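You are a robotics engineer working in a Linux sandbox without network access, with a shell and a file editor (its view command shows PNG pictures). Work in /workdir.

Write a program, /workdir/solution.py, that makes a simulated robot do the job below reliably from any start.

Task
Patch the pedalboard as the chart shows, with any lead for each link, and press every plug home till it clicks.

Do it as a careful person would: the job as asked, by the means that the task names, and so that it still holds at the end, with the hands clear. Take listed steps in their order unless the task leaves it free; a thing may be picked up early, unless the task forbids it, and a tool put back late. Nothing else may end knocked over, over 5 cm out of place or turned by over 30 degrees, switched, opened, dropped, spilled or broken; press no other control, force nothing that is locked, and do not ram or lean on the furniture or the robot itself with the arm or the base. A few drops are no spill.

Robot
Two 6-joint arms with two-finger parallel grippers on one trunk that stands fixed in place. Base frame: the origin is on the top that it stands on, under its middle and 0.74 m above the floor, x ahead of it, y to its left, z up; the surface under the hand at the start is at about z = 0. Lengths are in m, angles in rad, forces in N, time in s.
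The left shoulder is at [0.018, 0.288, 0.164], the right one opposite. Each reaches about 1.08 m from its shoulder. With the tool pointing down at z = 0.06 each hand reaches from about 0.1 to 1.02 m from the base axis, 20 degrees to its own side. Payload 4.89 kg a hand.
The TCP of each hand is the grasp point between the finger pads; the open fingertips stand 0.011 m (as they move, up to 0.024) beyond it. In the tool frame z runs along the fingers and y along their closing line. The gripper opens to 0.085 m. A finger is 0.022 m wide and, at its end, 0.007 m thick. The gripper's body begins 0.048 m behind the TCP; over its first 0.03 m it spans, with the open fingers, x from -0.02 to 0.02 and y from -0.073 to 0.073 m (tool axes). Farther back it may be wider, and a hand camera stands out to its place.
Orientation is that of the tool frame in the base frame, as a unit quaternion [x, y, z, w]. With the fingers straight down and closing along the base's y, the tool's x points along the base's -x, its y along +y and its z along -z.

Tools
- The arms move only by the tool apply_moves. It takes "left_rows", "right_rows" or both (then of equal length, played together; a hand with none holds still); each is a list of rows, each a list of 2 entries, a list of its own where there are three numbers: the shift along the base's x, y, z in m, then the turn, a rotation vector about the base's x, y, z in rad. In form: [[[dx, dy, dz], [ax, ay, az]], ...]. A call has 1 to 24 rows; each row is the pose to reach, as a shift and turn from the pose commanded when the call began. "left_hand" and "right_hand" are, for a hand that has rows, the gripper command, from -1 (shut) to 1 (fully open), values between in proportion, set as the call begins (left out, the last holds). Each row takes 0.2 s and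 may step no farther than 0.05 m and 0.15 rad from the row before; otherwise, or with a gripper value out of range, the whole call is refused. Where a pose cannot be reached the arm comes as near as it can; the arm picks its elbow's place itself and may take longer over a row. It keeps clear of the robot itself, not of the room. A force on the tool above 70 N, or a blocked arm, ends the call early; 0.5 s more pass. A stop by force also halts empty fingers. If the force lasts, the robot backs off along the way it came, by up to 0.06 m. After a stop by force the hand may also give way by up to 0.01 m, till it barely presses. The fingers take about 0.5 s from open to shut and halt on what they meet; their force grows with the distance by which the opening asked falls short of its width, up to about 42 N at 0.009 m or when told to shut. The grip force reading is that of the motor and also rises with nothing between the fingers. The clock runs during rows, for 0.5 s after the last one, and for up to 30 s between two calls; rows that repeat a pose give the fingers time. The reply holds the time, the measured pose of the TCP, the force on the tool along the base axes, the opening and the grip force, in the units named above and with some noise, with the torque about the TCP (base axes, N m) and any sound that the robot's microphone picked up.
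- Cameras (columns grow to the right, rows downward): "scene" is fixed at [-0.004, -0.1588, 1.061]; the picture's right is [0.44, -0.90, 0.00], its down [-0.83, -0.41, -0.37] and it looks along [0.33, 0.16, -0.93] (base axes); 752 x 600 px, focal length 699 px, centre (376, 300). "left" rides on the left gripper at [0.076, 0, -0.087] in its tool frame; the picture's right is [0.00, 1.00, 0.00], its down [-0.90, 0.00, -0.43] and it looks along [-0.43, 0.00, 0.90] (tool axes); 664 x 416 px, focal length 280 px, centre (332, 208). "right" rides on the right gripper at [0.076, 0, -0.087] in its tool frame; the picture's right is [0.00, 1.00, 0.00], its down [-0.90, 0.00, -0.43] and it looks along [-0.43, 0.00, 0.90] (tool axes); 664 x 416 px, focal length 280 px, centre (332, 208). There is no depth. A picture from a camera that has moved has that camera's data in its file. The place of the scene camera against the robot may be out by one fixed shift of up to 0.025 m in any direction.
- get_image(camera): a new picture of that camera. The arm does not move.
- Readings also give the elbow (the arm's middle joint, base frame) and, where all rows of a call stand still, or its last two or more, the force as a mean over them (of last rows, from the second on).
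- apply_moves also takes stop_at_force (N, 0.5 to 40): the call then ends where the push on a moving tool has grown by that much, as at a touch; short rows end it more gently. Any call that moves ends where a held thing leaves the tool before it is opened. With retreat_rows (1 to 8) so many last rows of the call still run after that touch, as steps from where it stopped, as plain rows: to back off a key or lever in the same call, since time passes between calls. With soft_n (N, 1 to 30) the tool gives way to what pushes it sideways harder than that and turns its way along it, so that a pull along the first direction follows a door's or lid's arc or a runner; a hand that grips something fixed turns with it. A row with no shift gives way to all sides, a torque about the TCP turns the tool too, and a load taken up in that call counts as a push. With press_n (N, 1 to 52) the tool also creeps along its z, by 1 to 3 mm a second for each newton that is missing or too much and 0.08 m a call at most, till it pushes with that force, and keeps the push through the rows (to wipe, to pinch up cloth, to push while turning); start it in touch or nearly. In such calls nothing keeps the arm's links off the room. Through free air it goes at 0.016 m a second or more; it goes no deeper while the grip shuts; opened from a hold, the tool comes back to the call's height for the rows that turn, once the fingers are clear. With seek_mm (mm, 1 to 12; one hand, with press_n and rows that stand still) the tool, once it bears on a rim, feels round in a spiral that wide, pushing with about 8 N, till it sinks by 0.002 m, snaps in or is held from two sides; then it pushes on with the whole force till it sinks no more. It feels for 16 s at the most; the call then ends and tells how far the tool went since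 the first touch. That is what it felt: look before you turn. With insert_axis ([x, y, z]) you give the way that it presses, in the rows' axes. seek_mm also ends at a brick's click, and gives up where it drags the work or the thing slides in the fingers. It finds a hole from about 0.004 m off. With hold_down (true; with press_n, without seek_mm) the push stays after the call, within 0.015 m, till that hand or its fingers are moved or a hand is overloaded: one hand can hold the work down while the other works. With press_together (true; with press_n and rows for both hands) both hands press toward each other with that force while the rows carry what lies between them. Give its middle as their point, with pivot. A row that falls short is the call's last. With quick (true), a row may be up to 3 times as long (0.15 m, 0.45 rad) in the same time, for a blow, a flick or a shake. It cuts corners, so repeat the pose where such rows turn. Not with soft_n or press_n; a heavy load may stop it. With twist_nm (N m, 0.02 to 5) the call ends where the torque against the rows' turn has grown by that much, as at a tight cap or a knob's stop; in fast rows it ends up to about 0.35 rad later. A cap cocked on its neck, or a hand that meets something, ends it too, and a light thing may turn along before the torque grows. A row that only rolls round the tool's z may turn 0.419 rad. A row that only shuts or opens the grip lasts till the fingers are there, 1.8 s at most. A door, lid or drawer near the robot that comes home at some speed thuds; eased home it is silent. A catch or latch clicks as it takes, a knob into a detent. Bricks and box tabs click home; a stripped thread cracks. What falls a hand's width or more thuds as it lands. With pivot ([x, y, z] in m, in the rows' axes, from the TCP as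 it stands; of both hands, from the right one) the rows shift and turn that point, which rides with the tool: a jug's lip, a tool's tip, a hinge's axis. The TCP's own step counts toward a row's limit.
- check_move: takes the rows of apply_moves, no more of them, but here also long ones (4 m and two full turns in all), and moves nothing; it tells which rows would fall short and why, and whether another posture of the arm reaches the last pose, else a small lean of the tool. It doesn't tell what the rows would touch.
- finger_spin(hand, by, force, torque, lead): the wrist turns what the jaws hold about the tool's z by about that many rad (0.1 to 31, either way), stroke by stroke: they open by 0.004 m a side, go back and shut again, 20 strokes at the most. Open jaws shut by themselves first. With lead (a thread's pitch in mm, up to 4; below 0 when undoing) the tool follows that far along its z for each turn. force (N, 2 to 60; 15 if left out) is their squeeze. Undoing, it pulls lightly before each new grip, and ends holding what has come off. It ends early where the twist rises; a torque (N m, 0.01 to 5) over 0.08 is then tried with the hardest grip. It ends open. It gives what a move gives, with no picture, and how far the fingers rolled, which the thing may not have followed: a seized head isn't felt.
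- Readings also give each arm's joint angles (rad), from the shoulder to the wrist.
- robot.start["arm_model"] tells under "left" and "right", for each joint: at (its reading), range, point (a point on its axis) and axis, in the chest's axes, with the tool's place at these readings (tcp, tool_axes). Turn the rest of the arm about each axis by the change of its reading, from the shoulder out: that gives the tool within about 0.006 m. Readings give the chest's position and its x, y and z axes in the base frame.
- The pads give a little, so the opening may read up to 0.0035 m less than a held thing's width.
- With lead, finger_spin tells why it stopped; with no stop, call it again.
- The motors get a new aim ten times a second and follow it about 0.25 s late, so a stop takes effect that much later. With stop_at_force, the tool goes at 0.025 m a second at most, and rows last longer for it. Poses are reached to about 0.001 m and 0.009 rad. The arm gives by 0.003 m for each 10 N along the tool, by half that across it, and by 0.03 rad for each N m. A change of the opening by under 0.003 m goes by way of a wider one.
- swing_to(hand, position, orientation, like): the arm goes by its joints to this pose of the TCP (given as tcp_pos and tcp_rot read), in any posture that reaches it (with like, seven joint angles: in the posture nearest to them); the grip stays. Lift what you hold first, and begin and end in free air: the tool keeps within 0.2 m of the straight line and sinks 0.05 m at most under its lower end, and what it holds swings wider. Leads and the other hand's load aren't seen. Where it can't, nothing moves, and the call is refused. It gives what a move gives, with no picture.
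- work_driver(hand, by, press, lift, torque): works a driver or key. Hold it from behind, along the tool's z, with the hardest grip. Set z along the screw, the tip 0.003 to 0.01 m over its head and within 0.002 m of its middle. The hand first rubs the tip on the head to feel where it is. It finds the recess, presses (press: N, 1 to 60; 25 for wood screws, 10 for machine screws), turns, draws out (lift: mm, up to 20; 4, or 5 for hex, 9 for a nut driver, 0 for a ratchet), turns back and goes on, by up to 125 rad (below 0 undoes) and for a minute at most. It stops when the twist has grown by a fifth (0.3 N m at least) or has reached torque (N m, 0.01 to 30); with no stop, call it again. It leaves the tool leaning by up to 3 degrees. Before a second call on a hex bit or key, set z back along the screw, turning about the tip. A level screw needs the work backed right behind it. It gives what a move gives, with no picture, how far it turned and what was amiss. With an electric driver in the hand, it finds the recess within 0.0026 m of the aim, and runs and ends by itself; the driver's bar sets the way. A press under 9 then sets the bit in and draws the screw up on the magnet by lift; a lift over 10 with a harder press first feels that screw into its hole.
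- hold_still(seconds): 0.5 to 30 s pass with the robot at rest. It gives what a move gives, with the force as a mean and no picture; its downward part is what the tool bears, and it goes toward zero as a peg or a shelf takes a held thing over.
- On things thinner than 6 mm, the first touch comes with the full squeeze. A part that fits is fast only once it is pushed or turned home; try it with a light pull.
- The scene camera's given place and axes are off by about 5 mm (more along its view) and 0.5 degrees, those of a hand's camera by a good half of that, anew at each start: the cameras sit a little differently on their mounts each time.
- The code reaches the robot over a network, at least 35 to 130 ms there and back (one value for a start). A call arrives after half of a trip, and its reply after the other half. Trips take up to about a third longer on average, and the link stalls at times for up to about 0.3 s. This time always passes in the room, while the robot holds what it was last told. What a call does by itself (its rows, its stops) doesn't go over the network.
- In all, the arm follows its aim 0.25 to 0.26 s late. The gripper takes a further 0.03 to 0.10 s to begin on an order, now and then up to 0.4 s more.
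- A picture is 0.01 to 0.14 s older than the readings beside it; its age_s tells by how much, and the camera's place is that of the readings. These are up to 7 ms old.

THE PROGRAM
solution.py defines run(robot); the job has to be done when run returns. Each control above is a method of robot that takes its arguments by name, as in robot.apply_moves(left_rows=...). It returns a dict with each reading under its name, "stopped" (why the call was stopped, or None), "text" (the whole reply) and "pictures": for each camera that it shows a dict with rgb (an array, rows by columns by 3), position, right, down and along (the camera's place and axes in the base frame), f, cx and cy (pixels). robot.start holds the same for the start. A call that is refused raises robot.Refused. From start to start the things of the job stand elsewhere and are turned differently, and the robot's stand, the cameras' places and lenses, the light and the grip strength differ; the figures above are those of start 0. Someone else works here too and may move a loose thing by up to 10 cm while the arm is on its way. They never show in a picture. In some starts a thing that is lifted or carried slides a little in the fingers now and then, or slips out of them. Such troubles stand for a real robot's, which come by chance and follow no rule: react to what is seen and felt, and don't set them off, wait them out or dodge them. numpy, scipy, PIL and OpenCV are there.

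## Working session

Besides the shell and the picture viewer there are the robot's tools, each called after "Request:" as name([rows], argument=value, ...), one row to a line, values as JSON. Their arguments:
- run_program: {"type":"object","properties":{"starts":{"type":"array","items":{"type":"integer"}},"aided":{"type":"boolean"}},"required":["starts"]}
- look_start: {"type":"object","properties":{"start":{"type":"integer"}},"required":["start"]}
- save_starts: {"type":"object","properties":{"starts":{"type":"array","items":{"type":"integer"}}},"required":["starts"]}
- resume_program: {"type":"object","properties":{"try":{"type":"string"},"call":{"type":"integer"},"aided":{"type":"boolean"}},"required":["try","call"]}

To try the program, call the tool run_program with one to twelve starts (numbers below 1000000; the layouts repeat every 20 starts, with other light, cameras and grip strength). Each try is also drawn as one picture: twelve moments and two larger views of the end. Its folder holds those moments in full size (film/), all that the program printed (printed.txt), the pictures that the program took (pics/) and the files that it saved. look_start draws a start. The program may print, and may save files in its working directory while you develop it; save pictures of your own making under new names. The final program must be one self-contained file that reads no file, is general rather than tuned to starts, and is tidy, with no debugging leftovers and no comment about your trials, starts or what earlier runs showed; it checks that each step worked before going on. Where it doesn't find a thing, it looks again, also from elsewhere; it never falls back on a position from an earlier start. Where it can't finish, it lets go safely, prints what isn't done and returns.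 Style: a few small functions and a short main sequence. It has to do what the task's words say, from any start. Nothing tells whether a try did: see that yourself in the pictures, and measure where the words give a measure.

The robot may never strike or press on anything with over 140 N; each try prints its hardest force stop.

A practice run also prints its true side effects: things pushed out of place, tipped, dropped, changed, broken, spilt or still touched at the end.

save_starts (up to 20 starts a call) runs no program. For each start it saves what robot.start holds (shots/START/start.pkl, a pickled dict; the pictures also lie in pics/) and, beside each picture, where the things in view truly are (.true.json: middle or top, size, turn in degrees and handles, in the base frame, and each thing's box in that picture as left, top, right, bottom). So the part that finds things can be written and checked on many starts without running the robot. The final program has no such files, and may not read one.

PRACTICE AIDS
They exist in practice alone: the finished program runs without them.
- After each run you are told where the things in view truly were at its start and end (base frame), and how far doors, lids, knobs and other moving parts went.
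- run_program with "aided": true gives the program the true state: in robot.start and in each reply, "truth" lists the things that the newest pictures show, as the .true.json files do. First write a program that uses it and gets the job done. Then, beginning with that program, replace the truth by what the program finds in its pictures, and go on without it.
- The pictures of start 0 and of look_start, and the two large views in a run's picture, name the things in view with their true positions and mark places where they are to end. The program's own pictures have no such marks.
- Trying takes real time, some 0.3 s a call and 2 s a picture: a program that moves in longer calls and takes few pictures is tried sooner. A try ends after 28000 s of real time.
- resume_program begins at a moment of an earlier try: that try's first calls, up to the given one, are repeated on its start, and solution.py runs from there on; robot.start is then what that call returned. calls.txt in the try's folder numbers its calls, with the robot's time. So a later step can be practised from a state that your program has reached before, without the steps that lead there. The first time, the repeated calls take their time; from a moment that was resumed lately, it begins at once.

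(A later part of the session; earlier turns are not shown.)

```bash
cd /workdir && cat src/c_board.py src/d_plug.py
```

```text
# ---------------------------------------------------------------- the board and the chart

@dataclass
class Board:
    middle: np.ndarray  # of the row of sockets
    yaw: float

    @property
    def sockets(self):
        """OUT and IN of each pedal, from left to right."""
        return self.at(0.0, SOCKET_ROW)

    def at(self, ahead, left):
        return self.middle + np.multiply.outer(ahead, heading(self.yaw)) + np.multiply.outer(left, heading(self.yaw + 90))

    def distance(self, points):
        """How far points lie outside the board's outline, as seen from above."""
        offset = points - self.at(-0.044, 0.0)
        ahead, left = abs(offset @ heading(self.yaw)) - 0.075, abs(offset @ heading(self.yaw + 90)) - 0.205
        return np.hypot(np.maximum(ahead, 0), np.maximum(left, 0))


def find_board(views):
    """The row of ten sockets in pictures from above, or None."""
    step = 0.001
    points = level_patch(np.array([0.38, 0.0, SOCKET_Z]), 0.28, 0.42, step)
    holes = np.max([dark_spots(view, points, step, 0.002, 0.0057) for view in views], 0)
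    holes = cv2.dilate(np.minimum(holes, 0.5).astype(np.float32), np.ones((5, 5)))
    holes = cv2.GaussianBlur(holes, None, 1.0)[::2, ::2]
    best, board = 0.33, None
    for yaw in span(45, 0.5):
        score = sum(shifted(holes, heading(yaw + 90) * s / (2 * step)) for s in SOCKET_ROW) / len(SOCKET_ROW)
        if score.max() > best:
            best, board = score.max(), Board(points[::2, ::2].reshape(-1, 3)[score.argmax()], yaw)
    return board


def find_hole(view, near, reach):
    """The middle of the empty socket within reach of a point, or None."""
    step = 0.0004
    points = level_patch(near, reach + 0.008, reach + 0.008, step)
    holes = dark_spots(view, points, step, 0.002, 0.0057) * (np.linalg.norm(points - near, axis=-1) < reach)
    if holes.max() < 0.35:
        return None
    hole = points.reshape(-1, 3)[holes.argmax()]
    for _ in range(3):
        points = level_patch(hole, 0.006, 0.006, step / 2)
        radius = np.linalg.norm(points - hole, axis=-1)
        light = view.colours(points).mean(-1)
        dark, ring = np.median(light[radius < 0.002]), np.percentile(light[abs(radius - 0.0055) < 0.0005], 25)
        weight = np.clip((ring - light) / max(ring - dark, 0.1) * 2 - 0.4, 0, 1) * (radius < 0.0052)
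        if not weight.any():
            return None
        hole = np.average(points.reshape(-1, 3), 0, weight.ravel())
    return hole if view.shows(points).all() else None


def fit_board(views, board, reach):
    """Fit the board's place and both hand cameras' mounts to the sockets seen. Gives None where they don't agree."""
    seen = []
    for view in views:
        holes = {i: find_hole(view, socket, reach) for i, socket in enumerate(board.sockets) if view.shows(socket)}
        holes = {i: hole for i, hole in holes.items() if hole is not None}
        if holes:
            seen.append((view, list(holes), view.project(np.array(list(holes.values())))))

    def unpack(p):
        return Board(p[:3], p[3]), dict(zip(HANDS, p[4:].reshape(2, 6)))

    def misses(p):
        fitted, mounts = unpack(p)
        for view, _, _ in seen:
            view.correct(mounts[view.camera])
        pixels = [(view.project(fitted.sockets[which]) - at).ravel() / 0.3 for view, which, at in seen]
        return np.concatenate([*pixels, p[4:] / np.tile([0.004] * 3 + [0.008] * 3, 2), [(p[2] - SOCKET_Z) / 0.002]])

    fit = least_squares(misses, np.r_[board.middle, board.yaw, np.zeros(12)], loss="soft_l1",
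                        x_scale=np.r_[[0.001] * 3, 0.3, [0.002] * 12])
    count = len(fit.fun) - 13
    if count < 40 or np.median(abs(fit.fun[:count])) > 2:
        return None
    DEBUG['fit'] = fit, seen
    return unpack(fit.x)


def chart_points(places, up, left):
    """Points on the chart's sloping face, for rows of (x, y, yaw) of the middle of its foot."""
    foot = places[:, None, :] * [1, 1, 0]
    ahead, across = heading(places[:, None, 2]), heading(places[:, None, 2] + 90)
    return foot + up.reshape(-1, 1) * (0.485 * ahead + 0.875 * UP) + left.reshape(-1, 1) * across


def label_points(places, ups, lefts):
    """Points round the middle of each label, indexed by place, label (row by row, OUT then IN) and point."""
    row, column, up, left = grid(0.038 + 0.052 * np.arange(PEDALS), [0.12, -0.12], ups, lefts).T
    return chart_points(places, row + up, column + left).reshape(len(places), 2 * PEDALS, -1, 3)


def chart_score(view, places):
    """How well the picture shows bright paper all round coloured labels."""
    inside = np.concatenate([label_points(places, [-0.013, 0.013], [-0.04, 0.04]), label_points(places, [0.013], [-0.064, 0.064])], 2)
    around = np.concatenate([label_points(places, [-0.026, 0.026], [-0.04, 0.04]), label_points(places, [0.013], [-0.081, 0.081])], 2)
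    darker = (view.colours(around) - view.colours(inside)).max(-1)
    return (softly(darker, 0.4) * view.shows(inside) * view.shows(around)).mean((1, 2))


def label_colours(view, place):
    """The colours of the labels against their paper, NaN for those out of sight."""
    inside = label_points(place[None], [-0.0145, 0.0145], span(0.06, 0.01))[0]
    paper = label_points(place[None], [-0.026, 0.026], span(0.06, 0.01))[0]
    shown = view.shows(inside) & view.shows(paper)
    against = view.colours(inside) - view.colours(paper)
    return np.array([np.median(c[s], 0) if s.sum() > 6 else [np.nan] * 3 for c, s in zip(against, shown)])


def pedal_colours(views, board):
    points = np.array([board.at(*grid([-0.003, 0, 0.003], y + np.array([-0.003, 0, 0.003])).T) for y in SOCKET_ROW.reshape(-1, 2).mean(1)])
    colours = [np.median(view.colours(points), 1) for view in views if view.shows(points).all()]
    return np.median([c - c.mean(0) for c in colours], 0) if colours else None


def read_chart(views, pedals):
    """The chart's place and its links as (OUT socket, IN socket), by the labels' colours; or None."""
    places = grid(np.arange(0.3, 0.7, 0.008), span(0.3, 0.02), span(20, 5))
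    readings = []
    for view in views:
        scores = np.concatenate([chart_score(view, part) for part in np.array_split(places, 8)])
        tops = [climb(lambda p: chart_score(view, p), places[i], [0.004, 0.008, 2]) for i in np.argsort(-scores)[:8]]
        place, score = max(tops, key=lambda top: top[1])
        DEBUG.setdefault('chart', []).append((place, score))
        if score > 0.25:
            readings.append((score, place, label_colours(view, place)))
    if not readings:
        return None
    labels = np.ma.median(np.ma.masked_invalid([colours for _, _, colours in readings]), 0).filled(np.nan)
    columns = []
    for column in (labels[0::2], labels[1::2]):
        unlike = np.linalg.norm((column - column.mean(0))[:, None] - pedals, axis=-1)
        if np.isnan(unlike).any() or len(set(unlike.argmin(1))) < PEDALS:
            return None
        DEBUG.setdefault('margin', []).append((np.sort(unlike, 1)[:, 0].max(), np.diff(np.sort(unlike, 1)[:, :2]).min()))
        columns.append(unlike.argmin(1))
    return max(readings, key=lambda r: r[0])[1], [(2 * out, 2 * into + 1) for out, into in zip(*columns)]


# ---------------------------------------------------------------- plugs

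@dataclass
class Plug:
    middle: np.ndarray  # of the barrel
    axis: np.ndarray  # from the tip toward the cord
    score: float = 0.0

    def at(self, along):
        return self.middle + np.multiply.outer(along, self.axis)


class Sampler:
    """Reads a picture at places (mm along, mm across) on many supposed plugs at once."""

    def __init__(self, view, middles, axes):
        self.view, self.middles, self.axes = view, middles, axes
        self.across = unit(np.cross(axes, middles - view.place))

    def __call__(self, along, across):
        a, b = grid(np.atleast_1d(along), np.atleast_1d(across)).T / 1000
        points = self.middles[:, None] + a[:, None] * self.axes[:, None] + b[:, None] * self.across[:, None]
        return self.view.colours(points).reshape(len(points), np.size(along), np.size(across), 3)


def unlike(a, b):
    return np.linalg.norm(a - b, axis=-1)


def plug_score(view, middles, axes):
    """How much the picture shows a smooth barrel between a black boot and a thin shaft, from 0 to 1."""
    read = Sampler(view, middles, axes)
    barrel, boot, shaft = [-8, -3, 2, 7, 12], [19, 22, 25], [-22, -28, -34, -40]
    core = read(barrel, [-3, 0, 3])
    rough = unlike(core, core.mean(1, keepdims=True)).mean((1, 2)) + 0.3 * unlike(core[:, :, 1], core.mean(2)).mean(1)
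    sides = np.maximum(unlike(read(barrel, [-5, 5]), read(barrel, [-9, 9])),
                       unlike(read(barrel, [-4, 4]), read(barrel, [-7.5, 7.5]))).mean(1).min(1)
    black = read(boot, 0).mean(-1)[..., 0]
    beside = (read(boot, [-7.5, 7.5]).mean(-1).min(2) - black).mean(1)
    ends = read([13, 31], 0).max(-1)[..., 0] - read([19, 25], 0).max(-1)[..., 0]
    thin = unlike(read(shaft, [-1, 1]), read(shaft, [-4.5, 4.5])).mean(1).min(1)
    metal = unlike(read([-12, -14, -16, -19, -23], 0), core[:, :, 1:2].mean(1, keepdims=True)).max((1, 2))
    around = read([-52, -38, -31, -24, 22, 28], [-8, 8]).reshape(len(middles), -1, 3)
    busy = unlike(around, np.median(around, 1, keepdims=True)).mean(1)
    return (softly(sides, 0.1) * softly(beside, 0.25) * softly(ends, 0.25).prod(1) * softly(thin, 0.06) * softly(metal, 0.1)
            / (1 + (rough / 0.12) ** 2) / (1 + (busy / 0.6) ** 2)) ** 0.5


def lying_plugs(view, centre, half_x, half_y, height=0.007):
    """The plugs that lie level at this height in a patch of the picture, the clearest first."""
    step = 0.0015
    points = level_patch(np.r_[centre[:2], height], half_x, half_y, step)
    spots = dark_spots(view, points, step, 0.002, 0.0095).astype(np.float32)
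    peaks = (spots == cv2.dilate(spots, np.ones((7, 7)))) & (spots > 0.3)
    plugs = []

    def score(p):
        return plug_score(view, np.c_[p[:, :2], np.full(len(p), height)], heading(p[:, 2]))

    for boot in points[peaks][np.argsort(-spots[peaks])[:50]]:
        yaw, back = grid(span(180, 6), [0.019, 0.022, 0.025]).T
        guesses = np.c_[(boot - back[:, None] * heading(yaw))[:, :2], yaw]
        scores = score(guesses)
        if scores.max() > 0.25:
            p, top = climb(score, guesses[scores.argmax()], [0.001, 0.001, 3], 3)
            plugs.append(Plug(np.r_[p[:2], height], heading(p[2]), top))
    return distinct([plug for plug in plugs if view.shows(plug.at(np.array([-0.04, 0.03]))).all()])


def distinct(plugs):
    """The best of the plugs found at each place, the clearest first."""
    kept = []
    for plug in sorted(plugs, key=lambda plug: -plug.score):
        if all(unlike(plug.at(0.022), other.at(0.022)) > 0.014 for other in kept):
            kept.append(plug)
    return kept
```

```bash
cd /workdir && cat src/f_rig.py src/g_survey.py src/h_skills.py
```

```text
# ---------------------------------------------------------------- the robot

@dataclass
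class Pose:
    """A place of the TCP; the tool points down, leaning by `lean` toward the heading `yaw` (degrees)."""
    place: np.ndarray
    yaw: float = 0.0
    lean: float = 0.0

    @property
    def turn(self):
        return Rotation.from_euler("yz", [-self.lean, self.yaw], degrees=True) * DOWN

    def moved(self, shift):
        return Pose(self.place + shift, self.yaw, self.lean)


def blend(a, b, share):
    return Pose(a.place + (b.place - a.place) * share, a.yaw + (b.yaw - a.yaw) * share, a.lean + (b.lean - a.lean) * share)


def sided(hand, x, y, z, yaw=0.0, lean=0.0):
    """A pose of the left hand, mirrored for the right one."""
    return Pose(np.array([x, SIDE[hand] * y, z]), SIDE[hand] * yaw, lean)


class Rig:
    """The robot's calls, with the poses last commanded and the cameras' mounts."""

    def __init__(self, robot):
        self.robot = robot
        self.reading = robot.start
        self.mounts = {hand: np.zeros(6) for hand in HANDS}
        self.pose, self.turn = {}, {}
        for hand in HANDS:
            self.resync(hand)

    def measured(self, hand):
        return np.array(self.reading[hand + "_tcp_pos"]), Rotation.from_quat(self.reading[hand + "_tcp_rot"])

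    def gap(self, hand):
        return self.reading[hand + "_finger_gap"]

    def force(self, hand):
        return np.array(self.reading[hand + "_ft_force"])

    def resync(self, hand):
        place, self.turn[hand] = self.measured(hand)
        _, across, along = self.turn[hand].as_matrix().T
        last = self.pose[hand].yaw if hand in self.pose else 0.0
        yaw = last + wrap(bearing(across) - 90 - last)
        self.pose[hand] = Pose(place, yaw, np.degrees(np.arctan2(along @ heading(yaw), -along[2])))

    def look(self, hand):
        return View(hand, self.robot.get_image(camera=hand)["pictures"][hand], self.mounts[hand])

    def rows(self, hand, poses):
        place, back = self.pose[hand].place, self.turn[hand].inv()
        return [[(pose.place - place).tolist(), (pose.turn * back).as_rotvec().tolist()] for pose in poses]

    def steps(self, hand, goal, pace):
        start = self.pose[hand]
        turn = np.hypot(goal.yaw - start.yaw, goal.lean - start.lean)
        return int(max(unlike(goal.place, start.place) / pace, turn / 7.5)) + 1

    def move(self, goals, pace=0.045, calm=False, **options):
        """Move hands straight to their goals, `pace` a row at most. A calm move leaves a hanging lead at rest.

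        Tells whether the move ran to its end without a stop.
        """
        count = max(self.steps(hand, goal, pace) for hand, goal in goals.items())
        speeds = np.convolve(np.ones(count), SWAY_FILTER if calm else [1.0])
        if len(speeds) > 24 or count > 20:
            half = {hand: blend(self.pose[hand], goal, 0.5) for hand, goal in goals.items()}
            return self.move(half, pace, calm, **options) and self.move(goals, pace, calm, **options)
        shares = np.cumsum(speeds) / speeds.sum()
        rows = {hand + "_rows": self.rows(hand, [blend(self.pose[hand], goal, s) for s in shares])
                for hand, goal in goals.items()}
        self.reading = self.robot.apply_moves(**rows, **options)
        stopped = bool(self.reading["stopped"])
        for hand, goal in goals.items():
            place, turn = self.measured(hand)
            self.pose[hand], self.turn[hand] = goal, goal.turn
            if stopped or unlike(place, goal.place) > 0.003 or (turn * goal.turn.inv()).magnitude() > 0.03:
                self.resync(hand)
        return not stopped

    def go(self, goals, pace=0.045, calm=False):
        """A move through free air, which has to arrive."""
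        if not self.move(goals, pace, calm):
            raise Trouble("a move was stopped: %s" % self.reading["stopped"])
        for hand, goal in goals.items():
            now = self.pose[hand]
            if unlike(now.place, goal.place) > 0.012 or abs(now.yaw - goal.yaw) + abs(now.lean - goal.lean) > 6:
                raise Trouble("the %s hand fell short of its goal" % hand)

    def grip(self, gaps, rows=4):
        """Set the openings of the hands named; 0 is the hardest grip."""
        orders = {hand + "_hand": gap / OPEN * 2 - 1 for hand, gap in gaps.items()}
        still = {hand + "_rows": [[[0, 0, 0], [0, 0, 0]]] * rows for hand in gaps}
        self.reading = self.robot.apply_moves(**orders, **still)

    def wait(self, seconds):
        self.reading = self.robot.hold_still(seconds=seconds)


def both(*where):
    return {hand: sided(hand, *where) for hand in HANDS}


# ---------------------------------------------------------------- looking round

def look_from(rig, goals):
    rig.go(goals)
    return [rig.look(hand) for hand in goals]


def close_views(rig, board):
    """Pictures of the sockets from several sides, which tell how the cameras sit on their mounts."""
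    views = []
    for yaw, lean, ahead, height in [(0, 0, 0.02, 0.17), (-55, 0, 0.01, 0.1), (0, 25, -0.01, 0.1), (55, 0, 0.01, 0.1), (0, -12, 0.02, 0.16)]:
        views += look_from(rig, {hand: Pose(board.at(ahead, SIDE[hand] * 0.135) + height * UP, board.yaw + SIDE[hand] * yaw, lean)
                                 for hand in HANDS})
    return views


# ---------------------------------------------------------------- handling a lead

@dataclass
class Grip:
    """How a hand holds a plug: its barrel's middle in the tool frame, and the lean at which it points straight down."""
    offset: np.ndarray
    lean: float

    def pose(self, middle, yaw, tilt=0.0):
        """The pose that puts the plug there, its cord end tipped forward by `tilt`."""
        pose = Pose(np.array(middle, float), yaw, self.lean - tilt)
        return pose.moved(-pose.turn.apply(self.offset))

    def plug(self, place, turn):
        a = np.radians(self.lean)
        return Plug(place + turn.apply(self.offset), turn.apply([-np.sin(a), 0, -np.cos(a)]))


def upright_grip(lean=CATCH_LEAN):
    return Grip(Pose(0, 0, lean).turn.inv().apply([0.005, 0, -0.017]), lean)


def table_grip(lean):
    return Grip(np.array([0, 0, 0.002 + 0.024 * np.cos(np.radians(lean)) + 0.011 * abs(np.sin(np.radians(lean))) - 0.007]) / np.cos(np.radians(lean)), lean + 90)


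def holds(rig, hand):
    return 0.009 < rig.gap(hand) < 0.019


def inward(hand, grip, x, y, z, tilt=0.0, yaw=90):
    """The pose that holds a plug there (mirrored for the right hand), with the hand turned toward the other one."""
    return grip.pose([x, SIDE[hand] * y, z], -SIDE[hand] * yaw, tilt)


def hang_pose(hand, grip):
    """The pose from which the lead's other plug hangs at about HANG_AT."""
    tilt = max(grip.lean + 5, 45)
    return inward(hand, grip, HANG_AT[0], 0.073, HANG_AT[2] + 0.265 + 0.0008 * tilt, tilt)


def rest_pose(hand):
    return sided(hand, 0.36, 0.3, 0.45, -30, 0)


def swing_aside(rig, hand, away):
    """Turn an arm outward, so that its shoulder leaves the table by its base free; or turn it back."""
    angles = [15, 60, 100, 140]
    for angle in angles if away else angles[::-1]:
        rig.go({hand: sided(hand, *(BASE + 0.4 * heading(angle))[:2], 0.5, angle)})
    if not away:
        rig.go({hand: rest_pose(hand)})


def reaches(rig, hand, poses):
    reply = rig.robot.check_move(**{hand + "_rows": rig.rows(hand, poses)})
    return not any("fall short" in key for key in reply)


def pick_ways(rig, hand, plug):
    """The first way for this hand to take a lying plug and lift its lead: (grip, way down, way up), or None."""
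    facing = bearing(plug.middle * [1, SIDE[hand], 1] - BASE) * SIDE[hand]
    yaw = facing + wrap(bearing(plug.axis) - facing)
    for lean, skew in itertools.product((-15, -30, 0, -40), (0, 15, -15)):
        grip = table_grip(lean)
        grasp = grip.pose(plug.middle, yaw + skew, 90)
        hover, hang = grasp.moved(0.12 * UP), hang_pose(hand, grip)
        if not reaches(rig, hand, [Pose(rig.pose[hand].place, grasp.yaw, lean), hover, grasp]):
            continue
        for share in (0.0, 0.2, 0.4, 0.6):
            top = blend(hover, hang, share)
            top.place[2] = 0.58
            above = Pose(np.r_[top.place[:2], 0.38], grasp.yaw, lean)
            if reaches(rig, hand, [above, hover, grasp, hover, blend(hover, top, 0.5), top]):
                return grip, [above, hover, grasp], [hover, top, hang]
    return None
```

```bash
cd /workdir && cat dev/e6.py dev/hook.py dev/aid.py dev/env.py dev/mk.sh dev/lg.py
```

```text
def run(robot):
    robot=Spy(robot); rig=Rig(robot); log=robot.log
    def see(hand,col,tag,cam=None):
        DEBUG['tag']=(tag,hand,col); rig.look(cam or hand)
        E,lead=true_ends(robot.truth,col)
        c,a,t=min(E,key=lambda e:unlike(e[0],rig.pose[hand].place-0.03*UP))
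        m=c+a*0.009
        log('   ',tag,hand[0],*in_tool(rig,hand,m,a),t['tilt'],m)
        return Plug(m,a)
    def catch(hand,col):
        g=upright_grip(); s=SIDE[hand]
        rig.go({hand:inward(hand,g,HANG_AT[0],0.08,HANG_AT[2]+0.04)})
        ps=[]
        for i in range(2): ps.append(see(hand,col,'far')); time.sleep(0.5)
        m=np.mean([p.middle for p in ps],0)
        if unlike(m,HANG_AT)>0.08: raise Trouble('not hanging')
        rig.go({hand:g.pose(m+[0,s*0.04,0],-s*90)})
        rig.go({hand:g.pose(m-[0,s*0.012,0],-s*90)},pace=0.008); rig.wait(1.0)
        for i in range(3):
            p=see(hand,col,'lean'); now=rig.pose[hand]; miss=p.middle-g.plug(now.place,now.turn).middle; ahead=miss@heading(now.yaw)
            if abs(ahead)<0.005 and abs(miss[2])<0.003 and abs(miss[0])<0.012: break
            g=upright_grip(now.lean+(ahead/0.00185 if ahead>0.004 else 0))
            rig.go({hand:g.pose(p.middle,now.yaw)},pace=0.003); rig.wait(0.6)
        rig.grip({hand:0}); see(hand,col,'held')
        if not holds(rig,hand): raise Trouble('missed')
        return g
    def inspect(h,col,G):
        o=OTHER[h]
        for yaw,dz,y in ((32,0.05,0.055),(42,0.035,0.065)):
            rig.go({h:inward(h,G[h],0.27,y,0.36,0,yaw),o:inward(o,G[o],0.27,y,0.36+dz,-10,yaw)})
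            p=see(h,col,'side',cam=o)
        see(h,col,'own')
        place,R=rig.measured(h); a=R.inv().apply(p.axis); off=R.inv().apply(p.middle-place)
        G[h]=Grip(off,np.degrees(np.arctan2(-a[0],-a[2]))); log('grip',G[h])
    def insert(h,col,grip,socket,yaw):
        at=lambda z: grip.pose(socket+(TIP+z)*UP,yaw)
        DEBUG['tag']=('over',h,col); v=rig.look(h); hole=find_hole(v,socket,0.005); log('hole',None if hole is None else (hole-socket)*1000)
        rig.go({h:at(0.004)},pace=0.01); rig.resync(h); rig.go({h:at(0.004)})
        see(h,col,'near')
        rig.move({h:at(-0.010)},pace=0.003,stop_at_force=10)
        rig.move({h:at(-SHAFT-0.008)},pace=0.004,stop_at_force=28)
        place,R=rig.measured(h); depth=socket[2]-grip.plug(place,R).at(-TIP)[2]
        print(col,h,'snap' in robot.last['text'],'depth %.4f'%depth,rig.force(h)); see(h,col,'home')
    try:
        rig.go({h:Pose(np.r_[rig.pose[h].place[:2],0.42]) for h in HANDS}); truth=[]
        views=[]
        for w in ((0.42,0.38,0.38,0,-15),(0.33,0.16,0.40,0,10),(0.22,0.16,0.36,0,-20)):
            views+=look_from(rig,both(*w)); truth+=robot.truth
        board=find_board(views[2:]); views+=close_views(rig,board)
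        board,_=fit_board(views,board,0.009); board,rig.mounts=fit_board(views,board,0.004); log(board,rig.mounts)
        pickle.dump((board,rig.mounts) and (board.middle,board.yaw,rig.mounts),open('calib.pkl','wb'))
        chart,links=read_chart(views[2:4],pedal_colours(views,board))
        rig.go({h:rig.pose[h].moved(0.2*UP) for h in HANDS})
        for col,link in zip(('grey','yellow','purple','red','pink'),links):
            rig.go({h:rest_pose(h) for h in HANDS})
            cands=[]
            for c,a,t in true_ends(truth,col)[0]:
                a=a*np.sign(a[0]); cands.append(Plug(c+a*0.009,a))
            plug=max(cands,key=lambda p:min(board.distance(p.middle),0.07)-0.1*abs(p.middle[1]))
            U='left' if plug.middle[1]>0 else 'right'
            way=pick_ways(rig,U,plug); aside=way is None
            if aside:
                swing_aside(rig,U,True); U=OTHER[U]; rig.go({U:sided(U,0.33,0.0,0.42)}); way=pick_ways(rig,U,plug)
            L=OTHER[U]; grip,down,up=way; log(col,U,grip,down[-1])
            rig.go({U:down[0]}); rig.go({U:down[1]}); p=see(U,col,'hover'); rig.grip({U:0.035},2)
            if unlike(p.middle,plug.middle)>0.05: print('moved',p,plug)
            rig.go({U:down[2].moved(0.025*UP)}); rig.move({U:down[2]},pace=0.005,stop_at_force=10); rig.grip({U:0})
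            if not holds(rig,U): raise Trouble('no pick')
            for p in up: rig.go({U:p},calm=p is not up[0])
            if aside: swing_aside(rig,L,False)
            gl=catch(L,col)
            rig.go({U:inward(U,grip,0.25,0.1,0.47,45),L:inward(L,gl,0.25,0.1,0.41,15)})
            rig.go({U:inward(U,grip,0.25,0.0,0.30,10),L:hang_pose(L,gl)})
            rig.grip({U:OPEN},3)
            gu=catch(U,col)
            G={U:gu,L:gl}
            rig.go({U:inward(U,gu,0.25,0.09,0.33,0),L:inward(L,gl,0.25,0.11,0.45,15)})
            for h in (L,U): inspect(h,col,G)
            S=dict(zip(HANDS,board.sockets[sorted(link)])); Y={h:board.yaw-SIDE[h]*10 for h in HANDS}
            for z in (0.13,0.025): rig.go({h:G[h].pose(S[h]+(TIP+z)*UP,Y[h]) for h in HANDS},pace=0.03)
            for h in HANDS: insert(h,col,G[h],S[h],Y[h])
            rig.grip({h:0.025 for h in HANDS},3)
            rig.go({h:rig.pose[h].moved(-0.06*rig.pose[h].turn.apply(UP)) for h in HANDS},pace=0.015)
            rig.go({h:rig.pose[h].moved([-0.02,0,0.2]) for h in HANDS}); rig.grip({h:OPEN for h in HANDS},1)
            DEBUG['tag']=('after',None,col); robot.get_image(camera='scene')
    except Trouble as e: print('TROUBLE',e)
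    finally: robot.done()
# ---- dev hooks
import pickle, time, json
np.set_printoptions(precision=4, suppress=True, linewidth=170)
class Spy:
    def __init__(s, robot):
        s.r=robot; s.start=robot.start; s.Refused=robot.Refused; s.n=0; s.f=open('log.txt','w'); s.truth=robot.start.get('truth'); s.pics=[]; s.t=0; s.t0=time.time(); s.last=robot.start
    def __getattr__(s,name):
        fn=getattr(s.r,name)
        def call(**k):
            r=fn(**k); s.n+=1; s.t=r.get('time',s.t)
            if 'truth' in r: s.truth=r['truth']
            if 'left_tcp_pos' in r: s.last=r
            if name=='get_image':
                s.pics.append(dict(n=s.n,cam=k['camera'],tag=DEBUG.get('tag'),truth=r.get('truth'),read={a:b for a,b in s.last.items() if a.startswith(('left_','right_'))}))
                s.log('pic',k['camera'],DEBUG.get('tag'))
            else:
                extra=[l for l in r['text'].split('\n') if not l.startswith(('left_','right_','chest','time','left joints','right joints'))]
                hs=[h for h in HANDS if h+'_rows' in k]
                s.log(name,{a:(len(b) if a.endswith('rows') else b) for a,b in k.items()},r.get('stopped') or '',extra or '',
                      *[ '| %s %s F%s g%.4f'%(h[0],np.array(r[h+'_tcp_pos']),r[h+'_ft_force'],r[h+'_finger_gap']) for h in hs if h+'_tcp_pos' in r])
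            return r
        return call
    def log(s,*a):
        print(s.n,'t%.1f'%s.t,'r%d'%(time.time()-s.t0),*a,file=s.f,flush=True)
    def done(s):
        pickle.dump(s.pics,open('pics.pkl','wb'))
def true_ends(truth,col):
    """Plugs of one colour from the truth, with axis from the lead's corners."""
    out=[]; lead=[t for t in truth if t['name']==col+' patch lead']
    for t in truth:
        if t['name']==col+' jack plug':
            c=np.array(t['centre']); tl=np.radians(t['tilt']); a=heading(t['yaw']+90.0)*np.sin(tl)+UP*np.cos(tl)
            out.append((c,a,t))
    return out,lead
def in_tool(rig,hand,c,a):
    p,R=rig.measured(hand); yaw=rig.pose[hand].yaw; A=np.array([heading(yaw),heading(yaw+90),UP])
    return (A@(c-p)*1000).round(1),(A@a).round(2)
import sys,glob,pickle,time,json,os
import numpy as np
from PIL import Image
np.set_printoptions(precision=4, suppress=True, linewidth=170)
src=''.join(open(f).read() for f in sorted(glob.glob('/workdir/src/[a-x]_*.py')))
exec(compile(src,'src','exec'))
def load(f):
    p=json.load(open(f.replace('.png','.json'))); p['rgb']=np.array(Image.open(f).convert('RGB')); return p
def view(f,mount=np.zeros(6)):
    return View(f.split('_')[-1][:-4],load(f),mount)
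def survey(s):
    d=f'/workdir/runs/0{11 if s<10 else 12}_start{s}'
    fs=[f for f in sorted(glob.glob(d+'/pics/*.png')) if '/000_' not in f]
    return [view(f) for f in fs], pickle.load(open(d+'/truth.pkl','rb'))
def save(a,name='a',scale=1):
    a=np.clip(a,0,255).astype(np.uint8)
    if scale!=1: a=cv2.resize(a,None,fx=scale,fy=scale,interpolation=cv2.INTER_CUBIC if scale>1 else cv2.INTER_AREA)
    Image.fromarray(a).save(f'/workdir/dev/{name}.png')
def tile(ims,cols):
    h=max(i.shape[0] for i in ims);w=max(i.shape[1] for i in ims)
    S=np.zeros((h*(-(-len(ims)//cols)),w*cols,3))
    for k,i in enumerate(ims): S[h*(k//cols):h*(k//cols)+i.shape[0],w*(k%cols):w*(k%cols)+i.shape[1]]=i
    return S
def truths(s):
    out=[]
    for c in ('scene','left','right'):
        j=json.load(open(f'/workdir/shots/{s}/pics/000_{c}.true.json'))
        out+= j if isinstance(j,list) else j.get('things',j)
    return out+[t for T in survey(s)[1] for t in T]
def true_plugs(s):
    out=[]
    for t in truths(s):
        if 'jack plug' in t['name']:
            a=heading(t['yaw']+90.0); c=np.array(t['centre'])+a*0.009
            if not any(np.linalg.norm(c-o[1])<0.008 for o in out): out.append((t['name'].split()[0],c,a,t['tilt']))
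    return out
exec(open('/workdir/dev/aid.py').read())
def shots(run,tags=None):
    d='/workdir/runs/'+run; P=pickle.load(open(d+'/pics.pkl','rb'))
    fs=[f for f in sorted(glob.glob(d+'/pics/*.png')) if '/000_' not in f][-len(P):]
    mounts=pickle.load(open(d+'/calib.pkl','rb'))[2] if os.path.exists(d+'/calib.pkl') else {}
    out=[]
    for p,f in zip(P,fs):
        assert f.endswith(p['cam']+'.png')
        t=p['tag']; t0=t[0] if isinstance(t,tuple) else t
        if tags is None or t0 in tags:
            p['file']=f; p['view']=view(f,mounts.get(p['cam'],np.zeros(6))); out.append(p)
    return out
def rgb(v): return np.exp(v.image)-15
def tcp(p,h): return np.array(p['read'][h+'_tcp_pos']),Rotation.from_quat(p['read'][h+'_tcp_rot'])
cd /workdir; cat src/[a-x]_*.py dev/hook.py "$@" > solution.py; python -m py_compile solution.py
import sys,re
f=sys.argv[1]; pat=sys.argv[2] if len(sys.argv)>2 else '.'; w=int(sys.argv[3]) if len(sys.argv)>3 else 150
lo,hi=(map(int,sys.argv[4].split('-')) if len(sys.argv)>4 else (0,1e9))
for l in open(f'/workdir/runs/{f}/log.txt'):
    if not l[0].isdigit(): continue
    if re.search(pat,l) and lo<=int(l.split()[0])<=hi:
        l=re.sub(r"apply_moves |np\.float64|array|_rows'|'|r\d+ ",'',l.rstrip()); l=re.sub(r'\s+',' ',l); print(l[:w])
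```

```bash
cd /workdir && ls runs && python dev/lg.py 018_start8 . 170 28-110
```

```text
002_start4
003_start4
004_start4
005_start4
006_start4
007_start4
008_start4
009_start4
010_start1
011_start0
011_start1
011_start2
011_start3
011_start4
011_start5
011_start6
011_start7
011_start8
011_start9
012_start10
012_start11
012_start12
012_start13
012_start14
012_start15
012_start16
012_start17
012_start18
012_start19
013_start11
013_start14
013_start16
013_start2
013_start8
013_start9
014_start0
015_start0
016_start8
017_start8
018_start0
018_start8
28 t31.1 check_move {right: 3} [every row is in reach]
29 t31.1 check_move {right: 6} [every row is in reach]
29 t31.1 grey right Grip(offset=([0. , 0. , 0.0218]), lean=75) Pose(place=([ 0.3206, -0.2347, 0.028 ]), yaw=(1.000000000000007), lean=-15)
30 t32.9 {right: 5} | r [ 0.32 -0.2349 0.3796] F[-0.6, 0.1, 0.3] g0.0853
31 t34.7 {right: 6} | r [ 0.3207 -0.2349 0.147 ] F[0.2, -0.8, 0.4] g0.0853
32 t34.7 pic right (hover, right, grey)
32 t34.7 hover r [ -5.7 0.2 -140. ] [1. 0. 0.] 90 [ 0.315 -0.2348 0.007 ]
33 t36.2 {right_hand: -0.17647058823529405, right: 2} | r [ 0.3207 -0.2349 0.1472] F[0.1, 0.5, 0.1] g0.0353
34 t37.4 {right: 3} | r [ 0.3203 -0.2357 0.0527] F[0.0, 0.3, -0.3] g0.0353
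35 t39.2 {right: 6, stop_at_force: 10} | r [ 0.3206 -0.2345 0.0281] F[0.5, 0.0, 0.0] g0.0353
36 t40.8 {right_hand: -1.0, right: 4} | r [ 0.3206 -0.2345 0.028 ] F[0.8, -0.4, 0.4] g0.0137
37 t42.0 {right: 3} | r [ 0.32 -0.235 0.1475] F[0.0, 0.3, -1.2] g0.0137
38 t46.6 {right: 20} | r [ 0.3202 -0.2342 0.5798] F[-0.3, 1.3, -1.1] g0.0137
39 t51.6 {right: 22} | r [ 0.2501 -0.0709 0.63 ] F[-0.1, -0.2, -1.5] g0.0137
40 t54.2 {left: 10} | l [0.2503 0.0855 0.3368] F[-0.2, 0.3, 0.7] g0.0852
41 t54.2 pic left (far, left, grey)
41 t54.2 far l [ 78.8 9.6 -54.8] [ 0.03 -0.01 1. ] 2 [0.2599 0.0067 0.282 ]
42 t54.2 pic left (far, left, grey)
42 t54.2 far l [ 81.8 4.6 -55.8] [ 0.03 -0.01 1. ] 2 [0.2549 0.0037 0.281 ]
43 t56.4 {left: 2} | l [0.2572 0.0505 0.2982] F[-0.8, 0.6, -0.9] g0.0852
44 t58.4 {left: 7} | l [ 0.2571 -0.0015 0.2984] F[-0.4, -0.3, -0.3] g0.0852
45 t60.0 hold_still {seconds: 1.0}
46 t60.0 pic left (lean, left, grey)
46 t60.0 lean l [ 2. -0.1 -18.3] [ 0.03 -0.01 1. ] 2 [ 0.257 -0.0033 0.28 ]
47 t62.1 {left_hand: -1.0, left: 4} | l [ 0.2568 -0.0021 0.2984] F[-0.4, -0.4, 0.0] g0.0138
48 t62.1 pic left (held, left, grey)
48 t62.1 held l [ 4.2 0.1 -18.4] [ 0.03 -0.01 1. ] 2 [ 0.2569 -0.0063 0.28 ]
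49 t63.9 {right: 5, left: 5} | l [0.2487 0.1003 0.4278] F[0.7, 0.4, -0.1] g0.0138 | r [ 0.2499 -0.1111 0.4886] F[0.8, 0.4, -0.1] g0.0137
50 t65.5 {right: 5, left: 5} | l [0.2493 0.0647 0.5964] F[0.7, 0.5, -0.1] g0.0138 | r [ 0.2506 -0.0202 0.3101] F[-0.2, -0.5, -0.1] g0.0137
51 t67.3 {right_hand: 1.0, right: 3} | r [ 0.2504 -0.0199 0.3095] F[1.0, 0.4, -1.2] g0.0852
52 t68.9 {right: 5} | r [ 0.2504 -0.0856 0.3377] F[-0.2, -0.2, 0.3] g0.0852
53 t68.9 pic right (far, right, grey)
53 t68.9 far r [ 92.7 -1.1 -49. ] [0.24 0.05 0.97] 14 [0.2515 0.0071 0.2887]
54 t68.9 pic right (far, right, grey)
54 t68.9 far r [ 92.7 -1.1 -49. ] [0.24 0.05 0.97] 14 [0.2515 0.0071 0.2887]
55 t71.1 {right: 2} | r [ 0.2518 -0.0387 0.3055] F[-0.3, -0.7, -0.4] g0.0848
56 t73.1 {right: 7} | r [0.2511 0.0147 0.3055] F[0.7, 0.2, -0.4] g0.0852
57 t74.7 hold_still {seconds: 1.0}
58 t74.7 pic right (lean, right, grey)
58 t74.7 lean r [ 15.9 0.6 -19.8] [0.27 0.05 0.96] 16 [0.2505 0.0304 0.2857]
59 t76.2 {right: 4} | r [0.2506 0.025 0.3029] F[0.0, 0.0, -0.1] g0.0852
60 t77.5 hold_still {seconds: 0.6}
61 t77.5 pic right (lean, right, grey)
61 t77.5 lean r [ 0.3 -1. -18.2] [0.24 0.03 0.97] 14 [0.2517 0.0252 0.2847]
62 t78.6 {right: 2} | r [0.2521 0.02 0.3016] F[-0.3, -0.5, 0.5] g0.0852
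63 t79.8 hold_still {seconds: 0.6}
64 t79.8 pic right (lean, right, grey)
64 t79.8 lean r [ 2.2 0.4 -16.8] [0.25 0.04 0.97] 15 [0.2516 0.0223 0.2847]
65 t81.9 {right_hand: -1.0, right: 4} | r [0.252 0.0201 0.3014] F[-0.6, 0.3, 0.6] g0.0138
66 t81.9 pic right (held, right, grey)
66 t81.9 held r [ 1. 0.4 -16.7] [0.24 0.04 0.97] 14 [0.2516 0.0211 0.2847]
67 t83.6 {right: 5, left: 5} | l [0.2514 0.1093 0.4675] F[0.1, 1.1, 0.3] g0.0138 | r [ 0.2499 -0.095 0.3462] F[1.1, 1.1, -0.7] g0.0138
68 t85.9 {left: 8, right: 8} | l [0.2658 0.0575 0.3772] F[0.3, 0.0, 0.1] g0.0138 | r [ 0.2637 -0.0586 0.4255] F[0.3, -0.5, -0.1] g0.0138
69 t85.9 pic right (side, left, grey)
69 t85.9 side l [ 3.8 0.4 -18.2] [ 0.03 -0.01 1. ] 2 [0.2692 0.0558 0.359 ]
70 t87.0 {left: 2, right: 2} | l [0.2659 0.0678 0.3774] F[0.5, -0.8, 0.1] g0.0138 | r [ 0.2642 -0.0694 0.4106] F[-0.4, -0.2, -0.9] g0.0138
71 t87.0 pic right (side, left, grey)
71 t87.0 side l [ 4.5 -0.1 -18.4] [ 0.03 -0.01 1. ] 2 [0.2692 0.0647 0.359 ]
72 t87.0 pic left (own, left, grey)
72 t87.0 own l [ 4.5 -0.1 -18.4] [ 0.03 -0.01 1. ] 2 [0.2692 0.0647 0.359 ]
72 t87.0 grip Grip(offset=([ 0.0063, -0.0001, 0.0179]), lean=(34.94746975292112))
73 t88.5 {right: 3, left: 3} | l [0.2627 0.0597 0.4273] F[0.2, 0.6, -0.2] g0.0138 | r [ 0.2666 -0.0579 0.3771] F[0.1, 0.5, 0.5] g0.0138
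74 t88.5 pic left (side, right, grey)
74 t88.5 side r [ 0.9 1.2 -16.4] [0.25 0.04 0.97] 15 [ 0.2667 -0.0564 0.3607]
75 t89.6 {right: 2, left: 2} | l [0.2629 0.07 0.412 ] F[0.5, 0.0, -0.2] g0.0138 | r [ 0.2665 -0.0688 0.3764] F[-0.2, -0.4, 0.0] g0.0138
76 t89.6 pic left (side, right, grey)
76 t89.6 side r [ 1. 1.3 -16.7] [0.25 0.04 0.97] 15 [ 0.2664 -0.0672 0.3597]
77 t89.6 pic right (own, right, grey)
77 t89.6 own r [ 1. 1.3 -16.7] [0.25 0.04 0.97] 15 [ 0.2664 -0.0672 0.3597]
77 t89.6 grip Grip(offset=([0.0098, 0.0012, 0.0136]), lean=(54.08395429281222))
78 t92.6 {left: 11, right: 11} | l [0.4665 0.2455 0.2572] F[-0.3, 0.3, -0.2] g0.0138 | r [0.4426 0.0541 0.2554] F[-0.6, 0.6, -0.4] g0.0133
79 t94.0 {left: 4, right: 4} | l [0.4659 0.2468 0.153 ] F[1.1, -0.3, -0.3] g0.0138 | r [0.4428 0.0538 0.1507] F[0.1, 0.0, -0.3] g0.0133
80 t94.0 pic left (over, left, grey)
80 t94.0 hole [-0.0307 -0.2038 -0. ]
81 t95.3 {left: 3} | l [0.4652 0.2462 0.1318] F[0.9, 1.1, 0.2] g0.0138
82 t96.1 {left: 1} | l [0.4663 0.2455 0.1316] F[-0.6, -0.3, -1.3] g0.0138
83 t96.1 pic left (near, left, grey)
83 t96.1 near l [ 5.5 -0.2 -17.6] [ 0.07 -0.01 1. ] 4 [0.4716 0.2437 0.114 ]
84 t97.8 {left: 5, stop_at_force: 10} stopped in row 4 (left hand): the force on the tool changed by as much as was asked; the commanded pose now lies on the rows line, a
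85 t100.4 {left: 10, stop_at_force: 28} [heard: snap] | l [0.467 0.2452 0.0979] F[-0.5, -2.2, 22.2] g0.0138
86 t100.4 pic left (home, left, grey)
86 t100.4 home l [ 4.3 -0. -17.9] [ 0.02 -0. 1. ] 1 [0.4711 0.2439 0.08 ]
87 t100.4 pic right (over, right, grey)
87 t100.4 hole [ 0.3938 0.0003 -0. ]
88 t101.8 {right: 3} | r [0.4427 0.0536 0.1299] F[0.3, 0.1, -0.6] g0.0133
89 t102.6 {right: 1} | r [0.4429 0.0545 0.1301] F[0.2, 0.2, -0.4] g0.0133
90 t102.6 pic right (near, right, grey)
90 t102.6 near r [ 6.6 1. -19.8] [0.38 0.07 0.92] 23 [0.4494 0.0559 0.1103]
91 t104.2 {right: 5, stop_at_force: 10} stopped in row 4 (right hand): the force on the tool changed by as much as was asked; the commanded pose now lies on the rows line
92 t106.8 {right: 10, stop_at_force: 28} | r [0.4451 0.0542 0.0964] F[6.6, -0.8, 20.4] g0.0136
93 t106.8 pic right (home, right, grey)
93 t106.8 home r [ 17.8 0.9 -16.6] [0.76 0.08 0.64] 50 [0.4628 0.0561 0.0798]
94 t108.7 {left_hand: -0.4117647058823529, right_hand: -0.4117647058823529, left: 3, right: 3} | l [0.4671 0.2451 0.0979] F[0.2, 1.4, 0.9] g0.0251 | r [0.4452 0.0541 0.09
95 t110.2 {left: 5, right: 5} | l [0.4334 0.2548 0.1466] F[-0.2, -0.4, -0.7] g0.0251 | r [0.3935 0.0515 0.1216] F[0.8, 0.1, -0.3] g0.0251
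96 t112.0 {left: 5, right: 5} | l [0.4135 0.2553 0.346 ] F[0.4, -1.2, 0.1] g0.0251 | r [0.3737 0.0509 0.3237] F[0.4, 0.0, -0.1] g0.0251
97 t113.4 {left_hand: 1.0, right_hand: 1.0, left: 1, right: 1} | l [0.4134 0.2553 0.3462] F[-0.3, 0.7, 0.0] g0.0844 | r [0.3739 0.0512 0.3231] F[0.1, 0.2, 0.4] g0.0854
98 t113.4 pic scene (after, None, grey)
99 t116.0 {left: 9, right: 9} | l [0.3599 0.3006 0.4498] F[0.7, -0.5, -0.4] g0.0844 | r [ 0.3605 -0.2996 0.4502] F[0.2, -0.7, -1.1] g0.0854
100 t116.0 check_move {left: 3} [every row is in reach]
101 t116.0 check_move {left: 6} [every row is in reach]
101 t116.0 yellow left Grip(offset=([0. , 0. , 0.0218]), lean=75) Pose(place=([0.3223, 0.372 , 0.028 ]), yaw=(-12.000000000000012), lean=-15)
102 t117.6 {left: 4} | l [0.322 0.3722 0.38 ] F[-0.1, 0.0, -0.4] g0.0844
103 t119.4 {left: 6} | l [0.3223 0.3729 0.1473] F[0.7, 0.0, -0.4] g0.0844
104 t119.4 pic left (hover, left, yellow)
104 t119.4 hover l [ -5.4 -0.9 -140.3] [1. 0. 0.] 90 [0.3168 0.3731 0.007 ]
105 t120.9 {left_hand: -0.17647058823529405, left: 2} | l [0.3224 0.373 0.1477] F[0.7, -0.4, 0.3] g0.0352
106 t122.1 {left: 3} | l [0.3222 0.3726 0.0531] F[0.4, -0.9, 0.4] g0.0352
107 t123.9 {left: 6, stop_at_force: 10} | l [0.3229 0.3724 0.0276] F[-1.0, 0.4, -0.2] g0.0352
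108 t125.5 {left_hand: -1.0, left: 4} | l [0.3229 0.3724 0.0276] F[0.2, -0.2, -0.2] g0.0139
109 t126.7 {left: 3} | l [0.3216 0.3723 0.1479] F[-0.3, 0.8, -0.7] g0.0139
110 t131.3 {left: 20} | l [0.3226 0.3721 0.5796] F[-0.2, 0.6, -0.5] g0.0139
```

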